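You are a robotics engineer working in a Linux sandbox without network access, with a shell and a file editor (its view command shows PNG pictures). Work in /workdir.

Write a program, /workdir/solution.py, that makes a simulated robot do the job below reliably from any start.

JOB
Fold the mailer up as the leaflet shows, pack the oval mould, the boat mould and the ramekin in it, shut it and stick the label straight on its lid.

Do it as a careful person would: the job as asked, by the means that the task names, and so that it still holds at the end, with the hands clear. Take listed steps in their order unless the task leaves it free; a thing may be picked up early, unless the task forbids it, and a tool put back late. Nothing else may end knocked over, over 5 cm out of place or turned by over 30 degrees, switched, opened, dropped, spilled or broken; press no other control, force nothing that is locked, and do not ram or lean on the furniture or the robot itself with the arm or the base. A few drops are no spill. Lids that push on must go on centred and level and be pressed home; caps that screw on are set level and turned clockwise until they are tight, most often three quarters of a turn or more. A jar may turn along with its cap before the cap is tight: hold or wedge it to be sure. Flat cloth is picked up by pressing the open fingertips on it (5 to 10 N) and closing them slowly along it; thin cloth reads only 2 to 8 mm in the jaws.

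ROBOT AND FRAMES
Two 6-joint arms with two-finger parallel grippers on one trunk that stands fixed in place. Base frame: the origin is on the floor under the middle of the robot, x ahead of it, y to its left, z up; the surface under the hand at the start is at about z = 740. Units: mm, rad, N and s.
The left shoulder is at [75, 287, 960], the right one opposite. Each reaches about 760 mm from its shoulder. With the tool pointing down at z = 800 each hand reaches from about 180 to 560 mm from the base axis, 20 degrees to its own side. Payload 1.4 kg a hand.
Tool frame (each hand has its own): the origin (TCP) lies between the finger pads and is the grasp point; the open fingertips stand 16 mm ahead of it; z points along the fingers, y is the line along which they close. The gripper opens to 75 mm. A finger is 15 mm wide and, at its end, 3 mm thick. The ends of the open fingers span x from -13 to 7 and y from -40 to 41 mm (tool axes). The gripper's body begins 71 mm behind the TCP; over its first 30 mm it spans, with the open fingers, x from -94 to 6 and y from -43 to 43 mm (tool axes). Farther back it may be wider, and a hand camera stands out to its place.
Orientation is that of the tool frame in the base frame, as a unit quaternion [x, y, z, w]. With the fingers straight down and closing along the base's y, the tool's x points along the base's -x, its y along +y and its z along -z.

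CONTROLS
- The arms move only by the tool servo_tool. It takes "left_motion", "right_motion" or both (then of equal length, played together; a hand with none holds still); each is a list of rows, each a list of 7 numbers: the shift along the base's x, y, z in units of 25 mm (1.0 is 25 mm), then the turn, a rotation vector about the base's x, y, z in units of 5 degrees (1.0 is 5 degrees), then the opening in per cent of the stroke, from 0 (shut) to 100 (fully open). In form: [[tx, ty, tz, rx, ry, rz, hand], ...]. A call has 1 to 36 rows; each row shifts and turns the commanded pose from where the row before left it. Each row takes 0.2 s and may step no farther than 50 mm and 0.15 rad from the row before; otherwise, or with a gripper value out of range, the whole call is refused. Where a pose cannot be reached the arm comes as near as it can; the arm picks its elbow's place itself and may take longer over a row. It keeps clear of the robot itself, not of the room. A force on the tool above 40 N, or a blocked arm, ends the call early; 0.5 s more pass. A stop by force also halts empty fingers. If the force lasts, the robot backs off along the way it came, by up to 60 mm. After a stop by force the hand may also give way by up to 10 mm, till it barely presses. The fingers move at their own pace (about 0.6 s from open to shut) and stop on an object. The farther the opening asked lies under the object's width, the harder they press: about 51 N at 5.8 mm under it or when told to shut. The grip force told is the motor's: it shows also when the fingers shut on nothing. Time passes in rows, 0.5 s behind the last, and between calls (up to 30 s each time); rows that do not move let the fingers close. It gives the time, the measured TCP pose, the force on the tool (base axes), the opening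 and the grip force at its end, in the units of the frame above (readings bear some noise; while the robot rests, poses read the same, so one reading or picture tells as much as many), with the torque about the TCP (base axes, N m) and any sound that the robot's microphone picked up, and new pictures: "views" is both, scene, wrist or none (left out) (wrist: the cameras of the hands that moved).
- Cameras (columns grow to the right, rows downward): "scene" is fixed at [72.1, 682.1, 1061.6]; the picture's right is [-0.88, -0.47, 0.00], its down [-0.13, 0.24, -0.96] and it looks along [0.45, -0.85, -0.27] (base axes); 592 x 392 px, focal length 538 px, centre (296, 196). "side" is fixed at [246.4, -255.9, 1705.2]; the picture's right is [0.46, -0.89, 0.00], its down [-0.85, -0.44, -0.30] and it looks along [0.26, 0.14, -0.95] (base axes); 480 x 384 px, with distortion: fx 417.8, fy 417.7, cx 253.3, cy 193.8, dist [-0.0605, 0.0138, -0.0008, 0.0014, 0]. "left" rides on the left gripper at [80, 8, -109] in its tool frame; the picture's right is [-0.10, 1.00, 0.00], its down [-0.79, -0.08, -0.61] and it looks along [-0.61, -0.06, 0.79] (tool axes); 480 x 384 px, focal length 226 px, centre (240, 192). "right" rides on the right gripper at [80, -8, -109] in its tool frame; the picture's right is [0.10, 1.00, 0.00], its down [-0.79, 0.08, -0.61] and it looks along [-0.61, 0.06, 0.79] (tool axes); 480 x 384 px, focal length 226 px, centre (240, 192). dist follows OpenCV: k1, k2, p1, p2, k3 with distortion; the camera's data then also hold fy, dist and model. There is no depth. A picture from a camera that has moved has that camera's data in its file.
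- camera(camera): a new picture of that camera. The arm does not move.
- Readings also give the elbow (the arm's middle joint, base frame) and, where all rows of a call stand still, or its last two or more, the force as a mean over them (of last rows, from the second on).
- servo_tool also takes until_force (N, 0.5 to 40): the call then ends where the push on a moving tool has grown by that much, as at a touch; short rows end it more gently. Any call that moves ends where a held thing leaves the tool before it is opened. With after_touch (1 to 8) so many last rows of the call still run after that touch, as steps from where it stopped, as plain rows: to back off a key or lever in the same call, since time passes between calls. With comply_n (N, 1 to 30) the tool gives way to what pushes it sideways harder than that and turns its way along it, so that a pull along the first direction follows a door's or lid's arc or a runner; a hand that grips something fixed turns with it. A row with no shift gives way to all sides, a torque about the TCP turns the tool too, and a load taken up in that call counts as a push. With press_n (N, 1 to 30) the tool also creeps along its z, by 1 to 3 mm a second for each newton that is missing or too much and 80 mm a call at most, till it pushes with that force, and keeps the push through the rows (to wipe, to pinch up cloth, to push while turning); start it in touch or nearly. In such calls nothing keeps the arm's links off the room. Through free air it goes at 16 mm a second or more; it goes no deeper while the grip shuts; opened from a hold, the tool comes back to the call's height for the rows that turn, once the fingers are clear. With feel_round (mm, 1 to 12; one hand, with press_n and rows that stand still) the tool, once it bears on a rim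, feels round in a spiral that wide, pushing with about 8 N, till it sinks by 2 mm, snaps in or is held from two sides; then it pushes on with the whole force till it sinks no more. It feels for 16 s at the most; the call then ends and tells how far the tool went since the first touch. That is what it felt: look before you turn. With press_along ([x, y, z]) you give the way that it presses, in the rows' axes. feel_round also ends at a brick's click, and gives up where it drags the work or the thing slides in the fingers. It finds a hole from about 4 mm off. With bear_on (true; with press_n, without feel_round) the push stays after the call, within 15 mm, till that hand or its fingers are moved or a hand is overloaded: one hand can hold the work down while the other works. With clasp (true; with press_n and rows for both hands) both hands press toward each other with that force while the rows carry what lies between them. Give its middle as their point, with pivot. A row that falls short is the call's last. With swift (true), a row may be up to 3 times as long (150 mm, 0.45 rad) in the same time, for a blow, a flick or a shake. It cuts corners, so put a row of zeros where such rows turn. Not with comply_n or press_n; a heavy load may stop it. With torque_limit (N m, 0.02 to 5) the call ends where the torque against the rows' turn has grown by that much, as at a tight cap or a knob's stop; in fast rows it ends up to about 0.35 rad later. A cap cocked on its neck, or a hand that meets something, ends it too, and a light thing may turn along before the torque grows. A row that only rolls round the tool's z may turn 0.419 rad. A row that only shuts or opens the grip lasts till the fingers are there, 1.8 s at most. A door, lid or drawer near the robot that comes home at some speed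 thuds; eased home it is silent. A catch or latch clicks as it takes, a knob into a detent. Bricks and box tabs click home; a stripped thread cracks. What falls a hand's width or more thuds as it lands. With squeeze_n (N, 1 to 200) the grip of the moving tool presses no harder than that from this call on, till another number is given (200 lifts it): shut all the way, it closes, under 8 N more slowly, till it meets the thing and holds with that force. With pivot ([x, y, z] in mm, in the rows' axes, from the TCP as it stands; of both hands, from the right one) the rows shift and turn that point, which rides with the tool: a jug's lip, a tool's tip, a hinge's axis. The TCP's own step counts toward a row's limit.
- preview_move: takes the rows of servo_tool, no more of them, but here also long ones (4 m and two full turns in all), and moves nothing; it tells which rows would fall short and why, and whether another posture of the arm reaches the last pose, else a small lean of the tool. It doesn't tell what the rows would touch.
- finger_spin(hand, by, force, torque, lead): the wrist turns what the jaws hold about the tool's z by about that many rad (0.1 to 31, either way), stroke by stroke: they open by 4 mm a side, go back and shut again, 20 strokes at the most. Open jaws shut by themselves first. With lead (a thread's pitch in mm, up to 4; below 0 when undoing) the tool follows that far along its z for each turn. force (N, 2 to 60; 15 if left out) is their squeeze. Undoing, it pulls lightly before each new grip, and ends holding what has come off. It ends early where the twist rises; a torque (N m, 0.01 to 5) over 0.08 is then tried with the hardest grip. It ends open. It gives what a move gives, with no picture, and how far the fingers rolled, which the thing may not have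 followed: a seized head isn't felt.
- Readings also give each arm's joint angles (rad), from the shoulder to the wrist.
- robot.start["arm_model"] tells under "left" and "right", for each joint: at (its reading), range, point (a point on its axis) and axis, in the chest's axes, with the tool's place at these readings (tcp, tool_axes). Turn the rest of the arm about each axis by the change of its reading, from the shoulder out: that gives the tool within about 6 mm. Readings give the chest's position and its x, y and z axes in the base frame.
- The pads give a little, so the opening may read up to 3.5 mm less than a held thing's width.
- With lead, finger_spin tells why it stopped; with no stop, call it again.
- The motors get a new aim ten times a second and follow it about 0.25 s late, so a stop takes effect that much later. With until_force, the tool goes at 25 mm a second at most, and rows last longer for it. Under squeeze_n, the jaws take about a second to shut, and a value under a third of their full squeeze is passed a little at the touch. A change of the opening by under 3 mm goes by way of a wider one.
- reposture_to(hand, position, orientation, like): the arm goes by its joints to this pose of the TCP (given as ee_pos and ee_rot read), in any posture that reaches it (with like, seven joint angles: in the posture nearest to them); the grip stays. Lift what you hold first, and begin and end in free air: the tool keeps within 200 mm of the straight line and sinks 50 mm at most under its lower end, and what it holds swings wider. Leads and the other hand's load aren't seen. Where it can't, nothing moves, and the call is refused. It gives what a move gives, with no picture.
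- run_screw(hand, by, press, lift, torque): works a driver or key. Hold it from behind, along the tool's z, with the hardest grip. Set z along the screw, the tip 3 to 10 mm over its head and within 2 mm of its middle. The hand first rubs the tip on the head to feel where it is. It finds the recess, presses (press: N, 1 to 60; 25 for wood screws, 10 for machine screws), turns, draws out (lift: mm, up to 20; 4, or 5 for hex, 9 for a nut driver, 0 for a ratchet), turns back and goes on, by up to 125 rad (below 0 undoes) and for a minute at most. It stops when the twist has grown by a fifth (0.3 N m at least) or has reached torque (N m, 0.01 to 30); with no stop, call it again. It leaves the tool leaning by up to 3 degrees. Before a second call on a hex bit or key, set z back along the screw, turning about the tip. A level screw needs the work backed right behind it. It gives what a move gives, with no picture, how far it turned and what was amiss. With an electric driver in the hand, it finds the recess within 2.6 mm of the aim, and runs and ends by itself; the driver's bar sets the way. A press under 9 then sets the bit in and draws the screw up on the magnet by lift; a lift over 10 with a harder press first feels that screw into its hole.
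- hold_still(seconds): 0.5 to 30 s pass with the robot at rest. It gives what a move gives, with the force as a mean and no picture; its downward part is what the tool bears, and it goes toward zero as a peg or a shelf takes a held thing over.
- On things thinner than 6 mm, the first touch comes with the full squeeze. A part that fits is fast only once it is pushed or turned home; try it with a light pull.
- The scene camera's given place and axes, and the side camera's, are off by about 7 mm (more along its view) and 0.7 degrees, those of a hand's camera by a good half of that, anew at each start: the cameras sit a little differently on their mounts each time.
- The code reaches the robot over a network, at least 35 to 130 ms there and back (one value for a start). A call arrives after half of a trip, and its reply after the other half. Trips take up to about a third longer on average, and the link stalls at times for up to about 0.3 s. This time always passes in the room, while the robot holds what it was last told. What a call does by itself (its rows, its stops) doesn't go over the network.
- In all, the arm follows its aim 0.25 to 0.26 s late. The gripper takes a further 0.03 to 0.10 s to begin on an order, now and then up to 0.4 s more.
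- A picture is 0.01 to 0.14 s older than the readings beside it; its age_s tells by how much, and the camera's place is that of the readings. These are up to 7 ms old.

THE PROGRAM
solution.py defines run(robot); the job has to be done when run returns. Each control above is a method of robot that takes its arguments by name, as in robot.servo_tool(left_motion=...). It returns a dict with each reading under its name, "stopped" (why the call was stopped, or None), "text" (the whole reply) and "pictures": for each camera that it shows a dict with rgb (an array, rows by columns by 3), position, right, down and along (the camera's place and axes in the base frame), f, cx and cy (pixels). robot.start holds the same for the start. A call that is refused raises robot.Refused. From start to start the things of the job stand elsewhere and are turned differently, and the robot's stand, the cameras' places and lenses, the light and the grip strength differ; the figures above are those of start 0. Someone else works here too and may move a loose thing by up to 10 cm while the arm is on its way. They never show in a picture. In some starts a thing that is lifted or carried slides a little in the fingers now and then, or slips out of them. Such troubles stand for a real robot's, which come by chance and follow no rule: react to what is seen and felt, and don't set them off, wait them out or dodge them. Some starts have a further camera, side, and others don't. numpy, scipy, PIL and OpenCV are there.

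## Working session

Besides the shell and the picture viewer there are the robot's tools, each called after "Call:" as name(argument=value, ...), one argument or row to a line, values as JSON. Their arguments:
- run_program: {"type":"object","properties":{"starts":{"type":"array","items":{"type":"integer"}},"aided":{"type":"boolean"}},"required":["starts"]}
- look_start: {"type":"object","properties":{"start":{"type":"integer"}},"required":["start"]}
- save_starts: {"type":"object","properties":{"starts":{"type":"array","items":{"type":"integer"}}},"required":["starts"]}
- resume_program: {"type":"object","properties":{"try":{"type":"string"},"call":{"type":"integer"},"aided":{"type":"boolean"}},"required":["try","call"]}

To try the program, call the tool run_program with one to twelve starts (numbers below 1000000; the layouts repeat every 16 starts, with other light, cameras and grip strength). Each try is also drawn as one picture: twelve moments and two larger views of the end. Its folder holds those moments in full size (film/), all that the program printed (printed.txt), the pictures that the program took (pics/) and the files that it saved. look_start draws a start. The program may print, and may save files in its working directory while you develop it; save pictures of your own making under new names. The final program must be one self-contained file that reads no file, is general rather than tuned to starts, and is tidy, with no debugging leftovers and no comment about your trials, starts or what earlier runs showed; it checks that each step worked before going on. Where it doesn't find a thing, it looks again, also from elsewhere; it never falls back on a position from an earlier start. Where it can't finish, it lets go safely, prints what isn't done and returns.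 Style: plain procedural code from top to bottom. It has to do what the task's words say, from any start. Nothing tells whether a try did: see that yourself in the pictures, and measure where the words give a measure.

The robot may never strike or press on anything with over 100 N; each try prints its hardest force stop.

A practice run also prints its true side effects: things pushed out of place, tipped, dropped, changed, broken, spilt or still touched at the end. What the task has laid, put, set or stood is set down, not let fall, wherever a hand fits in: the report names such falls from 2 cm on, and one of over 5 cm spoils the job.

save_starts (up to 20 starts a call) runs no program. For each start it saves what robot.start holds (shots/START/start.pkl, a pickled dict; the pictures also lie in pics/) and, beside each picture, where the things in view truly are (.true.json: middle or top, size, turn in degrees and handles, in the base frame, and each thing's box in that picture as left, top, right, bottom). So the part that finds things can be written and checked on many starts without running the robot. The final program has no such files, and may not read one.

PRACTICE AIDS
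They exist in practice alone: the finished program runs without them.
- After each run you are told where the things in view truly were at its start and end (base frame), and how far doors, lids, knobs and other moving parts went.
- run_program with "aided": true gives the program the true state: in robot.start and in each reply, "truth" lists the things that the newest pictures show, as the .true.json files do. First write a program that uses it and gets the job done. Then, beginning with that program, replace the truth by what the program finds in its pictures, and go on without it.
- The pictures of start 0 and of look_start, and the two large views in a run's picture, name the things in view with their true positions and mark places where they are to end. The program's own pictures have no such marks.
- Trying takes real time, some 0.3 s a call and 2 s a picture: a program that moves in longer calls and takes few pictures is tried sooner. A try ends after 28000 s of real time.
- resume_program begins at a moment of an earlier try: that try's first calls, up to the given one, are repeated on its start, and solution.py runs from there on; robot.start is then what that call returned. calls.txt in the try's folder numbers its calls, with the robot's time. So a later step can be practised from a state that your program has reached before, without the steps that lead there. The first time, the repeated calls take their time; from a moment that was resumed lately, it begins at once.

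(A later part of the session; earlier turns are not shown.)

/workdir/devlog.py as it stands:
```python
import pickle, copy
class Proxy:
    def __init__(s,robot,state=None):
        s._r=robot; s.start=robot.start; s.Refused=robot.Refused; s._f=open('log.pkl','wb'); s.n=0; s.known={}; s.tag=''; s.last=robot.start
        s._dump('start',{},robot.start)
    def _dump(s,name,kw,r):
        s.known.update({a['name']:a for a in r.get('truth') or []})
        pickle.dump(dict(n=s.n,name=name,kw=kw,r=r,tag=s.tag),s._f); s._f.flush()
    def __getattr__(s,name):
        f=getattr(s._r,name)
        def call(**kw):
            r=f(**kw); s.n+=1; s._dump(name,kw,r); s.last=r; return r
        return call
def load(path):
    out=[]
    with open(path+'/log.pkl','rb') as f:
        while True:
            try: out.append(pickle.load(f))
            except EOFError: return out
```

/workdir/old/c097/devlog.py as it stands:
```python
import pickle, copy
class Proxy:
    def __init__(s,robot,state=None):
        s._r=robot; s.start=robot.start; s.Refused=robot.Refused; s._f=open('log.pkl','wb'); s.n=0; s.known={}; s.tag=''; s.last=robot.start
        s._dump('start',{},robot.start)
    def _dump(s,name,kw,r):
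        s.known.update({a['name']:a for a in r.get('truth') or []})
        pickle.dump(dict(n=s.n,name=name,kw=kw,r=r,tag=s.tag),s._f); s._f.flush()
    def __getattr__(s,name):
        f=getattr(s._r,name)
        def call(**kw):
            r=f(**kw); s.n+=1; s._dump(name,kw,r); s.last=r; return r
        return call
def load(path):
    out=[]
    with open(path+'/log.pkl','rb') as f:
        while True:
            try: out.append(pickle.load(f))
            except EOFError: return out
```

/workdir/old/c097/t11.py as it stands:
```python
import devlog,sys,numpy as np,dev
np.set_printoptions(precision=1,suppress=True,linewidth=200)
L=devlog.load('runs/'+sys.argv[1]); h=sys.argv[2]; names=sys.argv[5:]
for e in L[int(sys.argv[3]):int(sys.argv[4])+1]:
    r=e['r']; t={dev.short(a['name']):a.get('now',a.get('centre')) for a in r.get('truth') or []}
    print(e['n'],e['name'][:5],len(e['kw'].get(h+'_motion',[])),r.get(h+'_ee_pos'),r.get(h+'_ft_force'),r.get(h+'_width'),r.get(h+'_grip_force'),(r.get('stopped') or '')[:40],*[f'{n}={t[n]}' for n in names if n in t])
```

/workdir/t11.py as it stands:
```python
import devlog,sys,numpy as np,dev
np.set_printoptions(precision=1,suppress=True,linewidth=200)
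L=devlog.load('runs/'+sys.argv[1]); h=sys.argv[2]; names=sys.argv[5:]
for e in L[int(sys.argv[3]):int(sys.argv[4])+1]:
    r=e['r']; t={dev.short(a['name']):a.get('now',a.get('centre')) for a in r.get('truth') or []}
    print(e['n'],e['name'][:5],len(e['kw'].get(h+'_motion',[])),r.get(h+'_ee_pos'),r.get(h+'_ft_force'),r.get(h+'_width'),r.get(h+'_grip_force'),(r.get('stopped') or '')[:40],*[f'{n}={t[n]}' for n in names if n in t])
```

```bash
cd /workdir; grep -h "rolled\|under" runs/098_start{23,18,22,25,20}/out.txt runs/097_start{0,11,12}/out.txt | sed 's/front.*@/@/' | cut -c1-110 | paste - - | cut -c1-200; python3 t11.py 098_start23 left 343 352 front Router mailer
```

```text
312 rolled @[389.0, 39.0, 773.0] 2 t18	313 under [ -2.5 174.9  68.5] Linner=3 Louter=6 Ltop=3 @[390.0, 38.0, 773.0] 2 t18
349 rolled @[381.0, 43.0, 756.0] -2 t10	350 under [ -1.8 168.8  73.8]  @[381.0, 43.0, 756.0] -2 t10
248 rolled @[403.0, -10.0, 772.0] -2 t18	249 under [ -4.3 173.   67.4] Linner=3 Louter=5 @[403.0, -11.0, 772.0] -2 t18
291 rolled @[402.0, -10.0, 768.0] -2 t18	292 under [ -3.2 173.9  67.7] Rinner=2 Router=6 Rtop=3 @[402.0, -9.0, 768.0] -2 t18
298 rolled @[392.0, -32.0, 771.0] 1 t18	299 under [  0.5 173.2  68.7] Linner=3 Louter=6 Ltop=4 @[392.0, -34.0, 770.0] 1 t18
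334 rolled @[397.0, -29.0, 770.0] -1 t18	335 under [  1.3 173.7  73. ] Rinner=2 Router=8 @[397.0, -28.0, 771.0] -1 t19
317 rolled @[409.0, -53.0, 770.0] 5 t18	318 under [ -0.7 172.3  67.3] Linner=2 Louter=4 @[408.0, -53.0, 770.0] 5 t18
356 rolled @[397.0, -40.0, 769.0] 3 t18	357 under [ -3.8 171.4  69.8]  @[397.0, -40.0, 769.0] 3 t18
367 rolled @[383.0, 11.0, 769.0] 2 t18	368 under [  0.4 171.6  69.7] Linner=3 Louter=6 Ltop=4 @[383.0, 10.0, 768.0] 2 t18
271 rolled @[387.0, -3.0, 770.0] -1 t18	272 under [ -4.3 171.2  67. ] Linner=3 Louter=6 Ltop=4 @[387.0, -4.0, 769.0] -1 t18
319 rolled @[377.0, 4.0, 768.0] -2 t18	320 under [ -6.3 172.3  66.8]  @[377.0, 4.0, 769.0] -3 t18
255 rolled @[386.0, 10.0, 778.0] 2 t17	256 under [  6.3 177.7  72.3] Linner=6 Louter=7 Ltop=7 Rtop=7 @[385.0, 8.0, 772.0] 3 t15
322 rolled @[407.0, -15.0, 775.0] -4 t14	323 under [ -2.  176.6  68.1] Linner=7 Louter=3 Ltop=8 @[408.0, -15.0, 775.0] -4 t14
343 servo 9 [331.3, 102.8, 781.1] [-5.6, 1.1, 1.4] 2.4 56.9  front=90.0
344 servo 0 [331.3, 102.8, 781.1] [-5.5, 1.6, 0.8] 2.4 57.4  front=90.1
345 servo 0 [331.4, 102.8, 781.1] [-5.5, 0.4, 1.8] 2.4 57.4  front=90.1
346 hold_ 0 [331.5, 102.8, 781.2] [-5.5, 1.0, 1.5] 2.4 57.6  front=90.1
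347 camer 0 None None None None  front=90.1
348 servo 0 [331.7, 102.7, 781.2] [-5.6, 0.4, 1.5] 2.4 57.0  front=90.1
349 servo 17 [330.1, 113.9, 787.1] [-0.6, -0.1, 4.1] 2.7 57.0  front=90.2
350 servo 0 [330.3, 113.8, 787.1] [0.7, -1.5, 4.9] 2.7 56.8  front=90.2 Router=0.1
351 servo 10 [336.9, 90.7, 791.2] [-4.9, 3.5, 4.6] 2.7 57.3  front=90.6
352 servo 0 [337.0, 90.6, 791.2] [-5.1, 5.1, 4.7] 2.7 56.3  front=90.6
```

```bash
cd /workdir; F='swing\|creep\|File\|\^\^\|^    '; for s in 18 22 25; do echo == $s; awk '/MARK _fold_wings/{f=1} f' runs/098_start$s/out.txt | grep -v "$F" | sed 's/hand out of reach, approached as far as the arm can//; s/back~[0-9.]* //; s/Lwing.9[0-9.]* //; s/Rwing.9[0-9.]* //; s/\(flap=[-0-9.]* lid.[-0-9.]*\) .*\(@\[[^]]*\] [-0-9]* t[0-9]*\)/\1 \2/; s/\.0,/,/g'| cut -c1-150 | head -40; done
```

```text
== 18
546 MARK _fold_wings
550 obs left 0.61 moved [-2.7  7.4] 1.2 err [-2.4  3. ] -0.5  outerR~79 topR~79
554 strip [-1.  84.4 61. ] lid=-2 @[421, -4, 741.0] -2 t0
555 strip [-4.3 85.6 55.8] [0.1, 2.6, 25.6]  @[421, -4, 741.0] -2 t0
559 obs right 0.57 moved [ 1.8 -5.9] -0.1 err [-0.6 -2.9] -0.7 
560 MARK strip
565 pinch [ 51.4  26.2 170.6] 2.3 flap=0.0 lid=-2.1 @[421, -4, 742.0] -2 t0
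566 (-15, 55) [ 66.2  26.9 166. ] 2.3 flap=47.5 lid=-2.7 @[421, -4, 742.0] -2 t0
567 (-35, 114) [ 98.   25.3 148.3] 2.3 flap=110.3 lid=-23.2 @[421, -4, 741.0] -2 t0
568 back [ 56.2  26.5 166.5] 2.3 flap=57.8 lid=1.0 @[421, -4, 741.0] -2 t0
569 off [  8.   51.1 209.5] 30.0 flap=58.5 lid~1.0 @[421, -4, 741.0] -2 t0
574 obs right 0.57 moved [-1.1 -0.8] 0.0 err [-1.8 -2.7] -0.6  flap=56 topL~79
575 MARK flap
577 at [ 92.2  23.5 137.7] [ 17.5  23.4 137.6] 74.7 flap=58.5 lid=-4.4 @[421, -5, 741.0] -2 t0
578 on [ 48.6  25.9 137. ] [-25.7  25.7 144.9] 74.8 flap=58.4 lid=1.0 @[421, -5, 741.0] -2 t0
579 tip [ 21.4  24.  137.4] [ 28.8  27.4 134.6] N 1.5 lag 5.8 lid=14 @[419, -6, 742.0] -3 t0
580 tip [ 21.4  24.  137.4] [ 25.6  28.6 133.6] N 2.1 lag 2.4  @[418, -6, 741.0] -4 t0
581 tip [ -2.8  24.  123.3] [  4.5  28.1 124.1] N 2.3 lag 6.0 lid=33 @[417, -6, 741.0] -4 t0
582 tip [ -2.8  24.  123.3] [  1.7  28.  122.7] N 3.0 lag 3.0 lid=36 @[417, -6, 741.0] -5 t0
583 tip [ -2.8  24.  123.3] [ -2.1  27.3 121.7] N 3.4 lag -0.6 lid=39 @[417, -6, 741.0] -5 t0
583 3.286950513734284 [ -2.1  27.3 121.7] [-73.1  26.8 145.5] 74.8 flap=58.3 lid=39.1 @[417, -6, 741.0] -5 t0
584 [ -2.8  24.  123.3] [-12.3  25.1 118.7] [-57.8  25.4 135.4] 48.5 flap=58.3 lid=45.6 @[417, -6, 741.0] -5 t0
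585 [ -2.8  24.  123.3] [-11.1  27.1 117. ] [-58.5  26.9 124.1] 48.0 flap=58.6 lid=46.6 @[417, -6, 741.0] -5 t0
586 [ -2.1  24.  120.3] [-15.   27.8 111.5] [-60.9  27.7 110.9] 45.9 flap=66.8 lid=51.7 @[417, -6, 741.0] -5 t0
587 [ -2.1  24.  116.3] [-16.1  27.3 105.3] [-58.6  27.8  96.7] 43.4 flap=82.5 lid=56.2 @[417, -6, 741.0] -5 t0
588 [ -1.8  24.  110.4] [-20.1  28.4  94.4] [-60.2  29.4  80.7] 42.4 flap=84.9 lid=65.2 @[417, -6, 741.0] -5 t0
589 [ -2.8  24.  104.6] [-24.9  28.9  81. ] [-60.3  30.3  64.5] 39.1 flap=83.1 lid=76.9 @[417, -6, 741.0] -5 t0
590 [-8.6 24.  96.4] [-30.   23.4  78.8] [-60.   24.9  58.7] 36.1 flap=81.8 lid=79.4 @[417, -7, 741.0] -5 t0
591 [-13.7  24.   89. ] [-17.6  32.4  73.4] [-45.1  33.   48.1] 37.4 flap=67.0 lid=84.1 @[438, -12, 741.0] 0 t0
592 [-13.5  24.   81. ] [-28.   25.7  70.6] [-65.2  26.8  56.5] 39.8 flap=52.1 lid=85.9 @[438, -12, 741.0] 0 t0
593 [-15.1  24.   70.2] [-27.6  23.   69.2] [-81.   23.8  63.4] 53.7 flap=42.7 lid=86.5 @[441, -11, 741.0] 0 t0
594 [-16.  24.  57.] [-10.8  15.7  67.2] [-70.8  16.5  60.8] 60.4 flap=40.6 lid=86.6 @[443, -10, 741.0] 0 t0
595 [] [-12.2 128.  169.5] [-51.8 128.3 162.8] 40.1 flap=45.8 lid~86.6 @[441, -12, 741.0] 0 t0
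601 obs right 0.52 moved [20.2 -6.1] 2.6 err [-2.  -2.7] 0.0  lid=70 flap=-60 wingL=-25 wingR=90 back=65 bearR~81
602 Traceback (most recent call last):
RuntimeError: the lid is not shut

602 MARK end
602 END real 1523 cpu 68 sim 1086.1
== 22
594 MARK _fold_wings
598 obs left 0.6 moved [-0.4  7.9] 1.6 err [-1.7  4. ] 0.1  outerR~80 topR~79
603 strip [-0.5 85.  59.3]  @[411, -30, 741.0] 1 t0
604 strip [-4.8 87.8 52.8] [1.9, 2.2, 26.7]  @[411, -30, 741.0] 1 t0
609 obs right 0.56 moved [-0.4 -5.2] -0.2 err [-2.1 -1.2] -0.1 
610 MARK strip
614 pinch [ 53.5  26.2 171.4] 2.3 flap=0.3 lid=-2.2 @[411, -30, 741.0] 1 t0
615 (-15, 55) [ 67.9  27.3 167. ] 2.3 flap=49.2 lid=-4.0 @[411, -30, 741.0] 1 t0
616 (-35, 114) [ 97.8  26.6 147.8] 2.3 flap=111.2 lid=-24.6 @[412, -30, 741.0] 1 t0
617 back [ 57.9  27.  168. ] 2.3 flap=59.1 lid=-0.8 @[412, -30, 742.0] 1 t0
618 off [  7.8  49.9 205.5] 29.7 flap=58.9 lid~-0.8 @[412, -31, 741.0] 1 t0
623 obs right 0.58 moved [ 0.4 -2.1] 0.2 err [-2.7 -2.3] 0.1  flap=58
624 MARK flap
626 at [ 92.   24.8 135.5] [ 17.1  24.7 136. ] 74.9 flap=58.9 lid=-6.3 @[412, -31, 741.0] 1 t0
627 on [ 49.3  24.5 139.4] [-25.2  24.4 147.2] 74.9 flap=58.8 lid=0.9 @[412, -31, 742.0] 1 t0
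628 tip [ 21.4  24.  137.4] [ 28.9  25.8 136.5] N 1.5 lag 6.5 lid=16 @[411, -31, 741.0] 1 t0
629 tip [ 21.4  24.  137.4] [ 15.   25.9 134.6] N 2.2 lag -7.0 lid=6 @[386, -30, 741.0] -5 t0
630 tip [ -2.8  24.  123.3] [ -7.6  26.3 122.5] N 1.4 lag -4.1 lid=4 @[363, -27, 741.0] -11 t0
631 tip [ -2.8  24.  123.3] [ -7.2  26.2 122.2] N 0.9 lag -4.0  @[362, -27, 741.0] -11 t0
631 0.4094243455446258 [ -7.2  26.2 122.2] [-77.8  26.  147.2] 74.9 flap=58.5 lid=3.7 @[362, -27, 741.0] -11 t0
632 [ -2.8  24.  123.3] [ -7.5  22.6 120.4] [-55.8  23.  137.4] 51.2 flap=78.7 lid=-2.6 @[309, -24, 762.0] -4 t21
633 [ -2.8  24.  123.3] [ -2.7  23.7 123.8] [-52.7  23.6 129.6] 50.4 flap=81.7 lid=-0.9 @[330, -22, 753.0] -4 t13
634 [ -2.1  24.  120.3] [  4.6  24.5 124.3] [-45.7  24.1 119.9] 50.5 flap=92.8 lid=-0.2 @[333, -22, 754.0] -5 t13
635 [ -2.1  24.  116.3] [ 12.2  26.4 126.2] [-35.5  25.5 111.7] 49.9 flap=105.0 lid=0.7 @[334, -22, 755.0] -5 t14
636 [ -1.8  24.  110.4] [ 17.7  26.4 127.3] [-26.5  25.3 104.2] 49.8 flap=114.8 lid=5.0 @[335, -22, 757.0] -5 t17
637 [ -2.8  24.  104.6] [ 22.8  26.1 128.9] [-16.9  24.6  99.6] 49.3 flap=120.8 lid=14.3 @[338, -22, 762.0] -5 t23
638 [-8.6 24.  96.4] [ 20.3  23.5 132.9] [-13.8  21.   97.8] 49.1 flap=121.2 lid=25.9 @[344, -19, 766.0] -5 t26
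639 [-13.7  24.   89. ] [ 15.1  18.9 140.3] [-13.6  15.9 100.4] 49.3 flap=121.1 lid=25.9 @[355, -13, 761.0] -4 t17
640 [-13.5  24.   81. ] [ 21.4   8.2 128.4] [-20.2   6.4 101.7] 49.5 flap=108.9 lid=17.3 @[355, -12, 757.0] -3 t18
641 [-15.1  24.   70.2] [-10.9  22.   75.2] [-64.3  22.3  65.6] 54.2 flap~108.9 lid=11.2 Rwing=73.3 [-19.6 120.6   6.4] lid=11 @[353, -8, 742.0] 0 t0
642 [-16.  24.  57.] [-1.1 21.8 71. ] [-60.1  21.4  62.4] 59.6 flap~108.9 lid~11.2 Rwing=73.3 [-19.6 120.7   6.3]  @[355, -8, 752.0] 0 t11
643 [] [-13.4 127.  170.6] [-53.  127.3 163.9] 40.1 flap~108.9 lid=7.7 back=91.3 Rwing=73.2 [-19.8 120.7   6.6] lid=8 @[352, -12, 741.0] 0 t0
649 obs right 0.46 moved [-55.4   1.7] -6.0 err [-0.8 -3.8] 0.1  lid=25 flap=90 wingL=91 wingR=90 back=81
651 Traceback (most recent call last):
RuntimeError: the lid is not shut

651 MARK end
651 END real 1597 cpu 88 sim 1109.2
== 25
579 MARK _fold_wings
583 obs left 0.56 moved [2.8 6.2] -1.3 err [-2.7  6. ] 0.4  topR~73
590 strip [-25.7 103.8  22.1]  @[412, -43, 741.0] -2 t0
591 strip [-44.7 120.   -4.5] [3.2, -0.7, 9.5]  @[412, -43, 741.0] -2 t0
595 obs right 0.56 moved [ -3.4 -16.5] -0.9 err [ -5.9 -10.5] -0.5  outerL~70
596 MARK strip
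603 pinch [ 58.3  22.3 174. ] 1.8 flap=-0.0 lid=2.2 @[412, -43, 742.0] -3 t0
604 (-15, 55) [ 65.5  25.3 166. ] 1.8 flap=44.8 lid=5.2 @[416, -43, 750.0] -3 t9
605 (-35, 114) [100.1  19.5 154.2] 2.2 flap=77.9 lid=7.7 @[486, -42, 742.0] -2 t1
606 back [ 61.5  18.6 177.4] 2.2 flap=35.8 lid=5.9 @[482, -39, 752.0] -2 t11
607 off [  4.1  54.2 202.4] 29.9 flap=39.1 lid=3.0 @[445, -45, 741.0] -13 t0
612 obs right 0.52 moved [30.2 -1.3] -10.0 err [ -6.5 -12.7] 0.5  flap=58 outerL~76
614 MARK flap
620 at [ 98.8  15.9 152.3] [ 24.   16.  149.8] 74.8 flap=40.0 lid=11.7 @[436, -39, 741.0] -16 t0
621 on [ 39.6  25.5 141.7] [-34.6  26.  151.3] 74.8 flap=39.9 lid=13.1 @[390, -27, 741.0] -29 t0
622 tip [ 21.4  24.  137.4] [  3.8  29.9 131.2] N 1.5 lag -18.6  @[369, -16, 742.0] -39 t0
623 tip [ -2.8  24.  123.3] [-10.2  24.4 119.9] N 0.1 lag -7.7 lid=19 @[369, -16, 742.0] -40 t0
624 tip [ -2.8  24.  123.3] [-10.3  24.3 120. ] N 0.1 lag -7.8  @[369, -17, 742.0] -40 t0
624 0.1 [-10.3  24.3 120. ] [-80.1  24.5 146.9] 74.8 flap=39.9 lid=19.4 @[369, -17, 742.0] -40 t0
625 [ -2.8  24.  123.3] [-13.8  26.2 114.2] [-58.8  27.  131.4] 48.2 flap=39.5 lid=7.3 @[363, -11, 741.0] -43 t0
626 [ -2.8  24.  123.3] [  0.4  30.  117.3] [-47.6  29.5 121.3] 48.2 flap=39.5 lid=7.3 @[363, -11, 741.0] -43 t0
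627 [ -2.1  24.  120.3] [  2.9  31.3 113.7] [-42.9  31.  108.5] 46.1 flap=39.5 lid=7.3 @[363, -11, 741.0] -43 t0
628 [ -2.1  24.  116.3] [  6.9  31.5 112. ] [-34.   30.9  99. ] 42.9 flap=39.5 lid=7.3 @[363, -11, 741.0] -43 t0
629 [ -1.8  24.  110.4] [ 10.9  33.5 109.8] [-24.5  32.8  91.5] 39.9 flap=39.5 lid=8.3 @[363, -11, 742.0] -43 t0
630 [ -2.8  24.  104.6] [ 13.1  30.5 101.6] [-16.2  29.6  81.6] 35.5 flap=39.4 lid=17.0 @[363, -11, 741.0] -44 t0
631 [-8.6 24.  96.4] [ 11.9  22.6 108.7] [-13.5  20.6  84.2] 35.4 flap~39.4 lid=26.7 back=91.3 [-96.2 121.8  -4.3] lid=27 @[363, -11, 741.0] -44 t0
632 [-13.7  24.   89. ] [-0.1 30.7 88.7] [-24.4  29.5  61.1] 36.8 flap~39.4 lid=46.2 back=91.3 [-96.2 121.8  -4.3] lid=46 @[362, -11, 742.0] -44 t1
633 [-13.5  24.   81. ] [-17.1  27.6  73.6] [-54.1  28.3  57.8] 40.2 flap~39.4 lid=23.3 back=91.3 [-96.2 121.8  -4.3] lid=23 @[343, 0, 741.0] -58 t0
634 [-15.1  24.   70.2] [-33.5  40.2  41.4] [-87.4  40.6  37.7] 54.0 flap~39.4 lid=23.3 back=91.3 [-96.2 121.8  -4.3]  @[343, 0, 741.0] -58 t0
635 [-16.  24.  57.] [-52.4  63.1   8. ] [-112.1   61.5   12.6] 59.9 flap~39.4 lid~23.3 back=91.3 [-96.2 121.8  -4.3]  @[343, 1, 741.0] -59 t0
636 [] [-15.8 133.4 168.5] [-55.  133.9 162.1] 39.7 flap~39.4 lid=23.1 back=91.3 [-96.2 121.8  -4.3]  @[343, 1, 741.0] -59 t0
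648 obs right 0.1 moved [-17.2   4. ] -10.9 err [24.1 54. ] 61.6  lid=20 flap=-5 wingL=-60 wingR=90 back=98 back~98
648 Traceback (most recent call last):
RuntimeError: the mailer is not to be seen

648 MARK end
648 END real 1560 cpu 81 sim None
```

```bash
cd /workdir; ls; wc -l kin.py core.py vis.py cal.py find.py room.py ops.py seen.py steps.py lid.py pack.py begin.py pre.py label.py chain.py; cat core.py ops.py
```

```text
__pycache__
begin.py
cal.py
chain.py
core.py
d1.txt
d2.txt
dev.py
devlog.py
dry.py
edit.py
find.py
kin.py
label.py
lid.py
mk.sh
mkstub.sh
mont.py
o.sh
old
ops.py
pack.py
pics
pre.py
replay.py
room.py
runs
seen.py
shots
solution.py
start0
steps.py
sum.sh
t1.py
t10.py
t11.py
t12.py
t2.py
t3.py
t4.py
t5.py
t6.py
t7.py
t8.py
t9.py
vis.py
viz.py
   38 kin.py
  136 core.py
  100 vis.py
  160 cal.py
   95 find.py
   58 room.py
   69 ops.py
   59 seen.py
  166 steps.py
   98 lid.py
  102 pack.py
   57 begin.py
   35 pre.py
   50 label.py
   10 chain.py
 1233 total
import numpy as np
from kin import *
HANDS=('left','right')
OTHER={'left':'right','right':'left'}
KP=np.array([80,80,80,10,10,10.])
BAND=np.radians([[-0.55,-1.7,-1.5,-1.0,-0.75,-0.85],[0.55,1.6,0.9,1.1,0.65,0.8]])
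PLAY=np.radians([0.11,0.1,0.05,0.05,0.07,0.03])
FLEX=np.radians([0,0.13,0.1,0.6,0.7,0.2])
LAG=np.array([0,0,0,0.8,0.8,0.8])
TIP=np.array([1,0,16.])
TABLE=740.
S={}
def mark(name): pass
def sag(h,q):
    T,P,A=fk(h,q)
    c=np.array([(P[1]+P[2])/2,(P[2]+P[3])/2,(P[3]+P[4])/2,P[5],T[:3,3]+T[:3,:3]@[-35,0,-90]]); m=np.array([1.2,0.9,0.45,0.35,0.7])*9.81e-3
    tau=[0]+[A[j]@np.cross(m[j-1:]@(c[j-1:]-P[j]),[0,0,-1]) for j in range(1,6)]
    return FLEX*(tau-np.array([0,7,6,0.3,0,0]))
def begin(r):
    for h in HANDS:
        q=six(r,h)
        S[h]=dict(q=q,Tc=readpose(r,h),band=BAND.copy(),way=np.zeros(6),off=np.zeros(6),grip=r[h+'_width'],F=np.zeros(3))
        S[h]['aim']=true_pose(h)
    S['r']=r
def joints(h):
    s=S[h]; return s['q']+s['off']+sag(h,s['q'])
def true_pose(h): return fk(h,joints(h))[0]
def at(T,p): return np.asarray(p,float)@T[:3,:3].T+T[:3,3]
def tip(h,pt=TIP): return at(true_pose(h),pt)
def tool(az,tilt,roll,p,pt=TIP):
    R=rotv([0,0,np.radians(az)])@rotv([0,np.radians(180-tilt),0])@rotv([0,0,np.radians(roll)])
    return pose(R,np.array(p,float)-R@pt)
def shifted(T,d): return pose(T[:3,:3],T[:3,3]+d)
def raised(T,z): return shifted(T,[0,0,z])
def turned(a): return pose(rotv([0,0,np.radians(a)]),[0,0,0])
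def line(T0,T1,step=25,rstep=0.1,pt=TIP):
    a,b=at(T0,pt),at(T1,pt); rv=logr(T1[:3,:3]@T0[:3,:3].T)
    n=int(max(1,np.ceil(np.linalg.norm(b-a)/step),np.ceil(np.linalg.norm(rv)/rstep)))
    out=[]
    for t in np.arange(1,n+1)/n:
        R=rotv(rv*t)@T0[:3,:3]; out.append(pose(R,a+(b-a)*t-R@pt))
    return out
def commands(h,track):
    s=S[h]; q=(s['qd'] if np.any(s['F'][:3]) and 'qd' in s else s['q']).copy(); way=s['way'].copy(); seed=joints(h); out=[]; driven=np.zeros(6,bool); first=q; worst=0
    for T,g,F in track:
        seed,err=ik(h,T,seed)
        worst=max(worst,err)
        qd=seed-s['off']; qd=qd-sag(h,qd); d=qd-q; go=np.abs(d)>np.radians([0.06,0.06,0.08,0.12,0.15,0.3])
        way=np.where(go,np.sign(d),way); q=np.where(go,qd,q); driven|=go
        load=np.zeros(6)
        if np.any(F[:3]):
            Tt,P,A=fk(h,seed); load=(np.cross(A,at(Tt,F[3:6] if len(F)>3 else TIP)-P)@F[:3]+(A@F[6:] if len(F)>6 else 0))/1000/KP
        lead=np.where(way>0,s['band'][1],np.where(way<0,s['band'][0],0))
        out.append((q+lead+load,g,way,q))
    if worst>3: print('UNREACH',h,round(worst),T[:3,3].round())
    if worst>40: raise RuntimeError('out of reach')
    qs=np.array([first]+[o[3] for o in out]); haste=np.r_[LAG*(qs[2:]-qs[:-2])/2,np.zeros((1,6))]
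    over=np.max([np.maximum(o[0]-HI,LO-o[0]) for o in out],0)
    if over.max()>0.02: print('CLIP',h,np.degrees(np.maximum(over,0)).round())
    return [(np.clip(o[0]+d,LO,HI),*o[1:]) for o,d in zip(out,haste)],driven
def take(r):
    S['r']=r; S.setdefault('heard',[]).extend(w for w in('click','thud') if w in r['text'])
    for h in HANDS: S[h]['q']=six(r,h)-PLAY*S[h]['way']
def rows_for(plan,n):
    """rows of servo_tool that lead through the planned joint commands, and the plan's index for each row"""
    last={h:S[h]['Tc'] for h in plan}; rows={h:[] for h in plan}; index=[]
    for k in range(n):
        Ts={h:fk(h,plan[h][k][0])[0] for h in plan}
        ds={h:np.r_[Ts[h][:3,3]-last[h][:3,3],logr(Ts[h][:3,:3]@last[h][:3,:3].T)] for h in plan}
        m=int(max(max(np.linalg.norm(d[:3])/49,np.linalg.norm(d[3:])/0.148) for d in ds.values()))+1
        for h,d in ds.items():
            rows[h]+=[[*map(float,d[:3]/m/25),*map(float,np.degrees(d[3:])/m/5),float(np.clip(plan[h][k][1]/0.75,0,100))]]*m
        last=Ts; index+=[k]*m
    return rows,index
def advance(h,rows,short=0):
    """follow the robot's commanded pose through rows, the last of which fell short by so much"""
    for k,row in enumerate(np.array(rows)):
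        if k==len(rows)-1: row=row*max(0,1-short/max(25*np.linalg.norm(row[:3]),0.1))
        T=S[h]['Tc']; S[h]['Tc']=pose(rotv(np.radians(5*row[3:6]))@T[:3,:3],T[:3,3]+25*row[:3])
    if short: S[h]['unsure']=True
def number_after(text,word): return float(text.split(word)[1].split()[0])
def play(robot,tracks,views='none',learn=True,again=3,**opts):
    """move the hands together along tracks of (pose, opening, load), and go on after harmless stops"""
    n=max(len(t) for t in tracks.values()); tracks={h:t+t[-1:]*(n-len(t)) for h,t in tracks.items()}; plan={}; driven={}
    for h,t in tracks.items(): plan[h],driven[h]=commands(h,[(T,t[k-1][1] if 0<k<n-1 else w,F) for k,(T,w,F) in enumerate(t)])
    rows,index=rows_for(plan,n)
    for a in range(0,len(index),36):
        r=robot.servo_tool(views=views if a+36>=len(index) else 'none',**{h+'_motion':rows[h][a:a+36] for h in plan},**opts)
        short={h:text for h in plan for name,text in r.items() if name.startswith(h+' hand out of reach')}; why=r['stopped'] or next(iter(short.values()),'')
        end=min(a+(int(number_after(why,'row ')) if 'row ' in why else 36),len(index)); k=index[end-1]
        for h in plan:
            advance(h,rows[h][a:end],number_after(short[h],'short by ') if h in short else 0)
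            S[h].update(way=plan[h][k][2],qd=plan[h][k][3],aim=tracks[h][k][0],grip=tracks[h][k][1],F=tracks[h][k][2])
        take(r)
        if r['stopped']:
            print('STOP',why[:90]); bearing={h:[(S[h]['aim'],S[h]['grip'],S[h]['F'])] for h in HANDS if h not in plan and np.any(S[h]['F'][:3])}
            for h in HANDS:
                S[h].update(Tc=readpose(r,h),unsure=False)
                if h not in bearing: S[h].update(way=np.zeros(6),aim=true_pose(h),F=np.zeros(3))
            harmless='left the tool' in why and not any(S[h].get('load') for h in plan)
            if again and harmless: return play(robot,{**bearing,**{h:t[k:]+t[-1:] for h,t in tracks.items()}},views,False,again-1,**opts)
            if again and bearing: play(robot,bearing,again=0)
            return r
        if short:
            print('NOTE',*short,why)
            return play(robot,{h:t[k+1+3*(3-again):]+t[-1:] for h,t in tracks.items()},views,False,again-1,**opts) if again else r
    for h in plan:
        s=S[h]
        if learn and not np.any(s['F'][:3]):
            short=np.clip(s['qd']-s['q'],-0.01,0.01)
            for j in np.flatnonzero(driven[h]): s['band'][int(s['way'][j]>0),j]+=0.6*short[j]
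    return r
def fresh(robot,h):
    """have the robot take a known commanded pose again; the hand must be in free air"""
    r=robot.hold_still(seconds=0.5); p=np.array(r[h+'_ee_pos'])+[0,0,15]
    take(robot.reposture_to(hand=h,position=list(p),orientation=list(r[h+'_ee_rot']),like=list(r[h+'_joint angles'])))
    S[h].update(Tc=pose(readpose(r,h)[:3,:3],p),aim=true_pose(h),way=np.zeros(6),unsure=False)
def track(h,poses,grip=None,F=(0,0,0),step=25,rstep=0.1,still=1,start=None):
    g=S[h]['grip'] if grip is None else grip; T0=S[h]['aim'] if start is None else start; out=[]
    for T in poses: out+=line(T0,T,step,rstep); T0=T
    return [(T,g,np.array(F,float)) for T in out+[T0]*still]
def miss(h): return tip(h)-at(S[h]['aim'],TIP)
def settle(robot,hands,tol=1.2):
    for i in range(4):
        off=[h for h in hands if np.linalg.norm(miss(h))>tol]
        if not off: break
        play(robot,{h:track(h,[],still=1) for h in off})
def go(robot,h,*poses,views='none',tol=None,learn=True,opts={},**kw):
    r=play(robot,{h:track(h,poses,**kw)},views,learn,**opts)
    if tol is not None: settle(robot,[h],tol)
    return S['r']
def lean(h,back,out,spin,p,pt=TIP):
    """tool pose with its point pt at p; the wrist leans toward the robot and to the hand's own side, and spin turns the camera from the robot to that side"""
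    s=SIDE[h]; k=np.sin(np.radians(spin))**2; turn=lambda *v:rotv(np.radians(v))
    R=turn(0,-back*k,0)@turn(-out*s,0,0)@turn(0,-back*(1-k),0)@turn(0,0,-spin*s)@np.diag([-1.,1,-1])
    return pose(R,np.array(p,float)-R@pt)
from cal import *
from dev import P,mark
import dev
def bv(F): return S['box'][:3,:3]@np.array(F,float)
def where(h,pt=TIP): return at(inv(S['box']),tip(h,pt)).round(1)
def A(*names):
    t={dev.short(a['name']):a['now'] for a in dev.R[0].known.values() if 'now' in a}
    new={dev.short(a['name']) for a in dev.R[0].last.get('truth') or []}
    return ' '.join(f"{n}{'=' if n in new else '~'}{t.get(n,'?')}" for n in names)
def key(att,p,w=0,F=(0,0,0)): return np.r_[att,p,w,F].astype(float)
def mv(k,x=0,y=0,z=0,w=0): return k+np.r_[0,0,0,x,y,z,w,0,0,0]
def free(k): return np.r_[k[:7],0,0,0]
def load(k,F): return np.r_[k[:7],F]
def kpose(h,k,side=0):
    s=SIDE[h]; pt=np.array([1,side*s*k[6]/2,16.])
    return S['box']@lean(h,*k[:3],k[3:6]*[1,s,1],pt),k[6],np.r_[bv(k[7:]*[1,s,1]),pt]
def path(h,keys,side=0,step=8,fast=30,still=1):
    T,w,F=kpose(h,keys[0],side); F0=F if np.any(S[h]['F'][:3]) else np.zeros(3)
    out=[(t,w,F0) for t in line(S[h]['aim'],T,fast,0.13)[:-1]]+[(T,w,F)]
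    for a,b in zip(keys,keys[1:]):
        n=int(max(1,np.ceil(np.linalg.norm((b-a)[3:6])/step),np.ceil(np.abs(b-a)[:3].max()/6),np.ceil(abs(b-a)[6]/12),np.ceil(np.abs(b-a)[7:].max()/6)))
        out+=[kpose(h,a+(b-a)*t,side) for t in np.arange(1,n+1)/n]
    return out+out[-1:]*still
def run_keys(robot,h,*keys,views='none',tol=None,**kw):
    play(robot,{h:path(h,keys,**kw)},views)
    if tol: settle(robot,[h],tol)
def cs(a): return np.cos(np.radians(a)),np.sin(np.radians(a))
def press(robot,h,att,p,F=18,w=0,z=3):
    run_keys(robot,h,key(att,[*p,z+45],w),key(att,[*p,z+10],w),step=20,tol=2.5)
    run_keys(robot,h,key(att,[*p,z+10],w),key(att,[*p,z],w),key(att,[*p,z],w,(0,0,-F)),step=5,still=2)
def at_box(h,side=0): return where(h,np.array([1,side*SIDE[h]*S['r'][h+'_width']/2,16.]))*[1,SIDE[h],1]
L,R='left','right'
def true_box():
    a=[a for a in dev.R[0].known.values() if a['name']=='mailer'][0]
    return planar(a['centre'][0],a['centre'][1],a['yaw']+90)
def angles():
    m={'front wall':'front','back wall':'back','lid':'lid','tuck flap':'flap'}
    for s,t in(('left','L'),('right','R')):
        m.update({f'{s} outer wall':'outer'+t,f'{s} wall top':'top'+t,f'{s} inner wall':'inner'+t,f'{s} front ear':'fear'+t,f'{s} back ear':'bear'+t,f'{s} lid wing':'wing'+t})
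    return {m[a['name'][7:]]:a['now'] for a in dev.R[0].known.values() if 'now' in a and a['name'][7:] in m}
def sync():
    if 'G' not in S: S['G']=S['box']@inv(true_box())
    S['box']=S['G']@true_box(); S['ang']={'lid':4,**S.get('ang',{}),**angles()}
def both(robot,views='none',**ks): return play(robot,ks,views)
def yielding(h,p,n):
    T,P_,A_=fk(h,joints(h)); return ((np.cross(A_,p-P_)@n)**2/KP).sum()/1000
def push(robot,h,keys,N,side=0,most=14,slack=4,grow=0,log=None,step=6):
    """follow keys whose last three entries give the way of the load, and adapt the push to how far the tip lags"""
    for a,b in zip(keys,keys[1:]):
        N+=grow
        for _ in range(3):
            k=lambda k:np.r_[k[:7],k[7:]*N]
            play(robot,{h:path(h,[k(a),k(b)],side,step)[1:]}); a=b
            T,_,F=kpose(h,b,side); p=tip(h,F[3:]); lag=(at(T,F[3:])-p)@F[:3]
            if log: P(log,b[3:6],at_box(h,side),'N',round(N,1),'lag',round(lag,1))
            N=np.clip(N+0.9*lag/yielding(h,p,F[:3]),0.1,most)
            if lag<slack or N==most: break
    return N
def spot(name,x,y,off,**ang):
    """a point beside a panel, given as on the flat blank, and the panel's inward normal"""
    T=frames(ang)[IDX[name]]; return at(T,[x,y,THICK/2+off]),T[:3,2]
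def ramp(t,ts,vs): return np.interp(t,ts,vs)
def trace(robot,h,tr,n=2,names=(),side=0):
    for i in range(0,len(tr),n):
        play(robot,{h:tr[i:i+n]}); T,_,F=tr[i:i+n][-1]
        P(' tr',(at(inv(S['box'])@T,F[3:] if len(F)>3 else TIP)*[1,SIDE[h],1]),at_box(h,side),A(*names))
def jaw(robot,h,w,**opts):
    r=robot.servo_tool(**{h+'_motion':[[0,0,0,0,0,0,float(w/0.75)]]},**opts); S[h]['grip']=w; take(r)
    return r[h+'_width'],r[h+'_grip_force']
```

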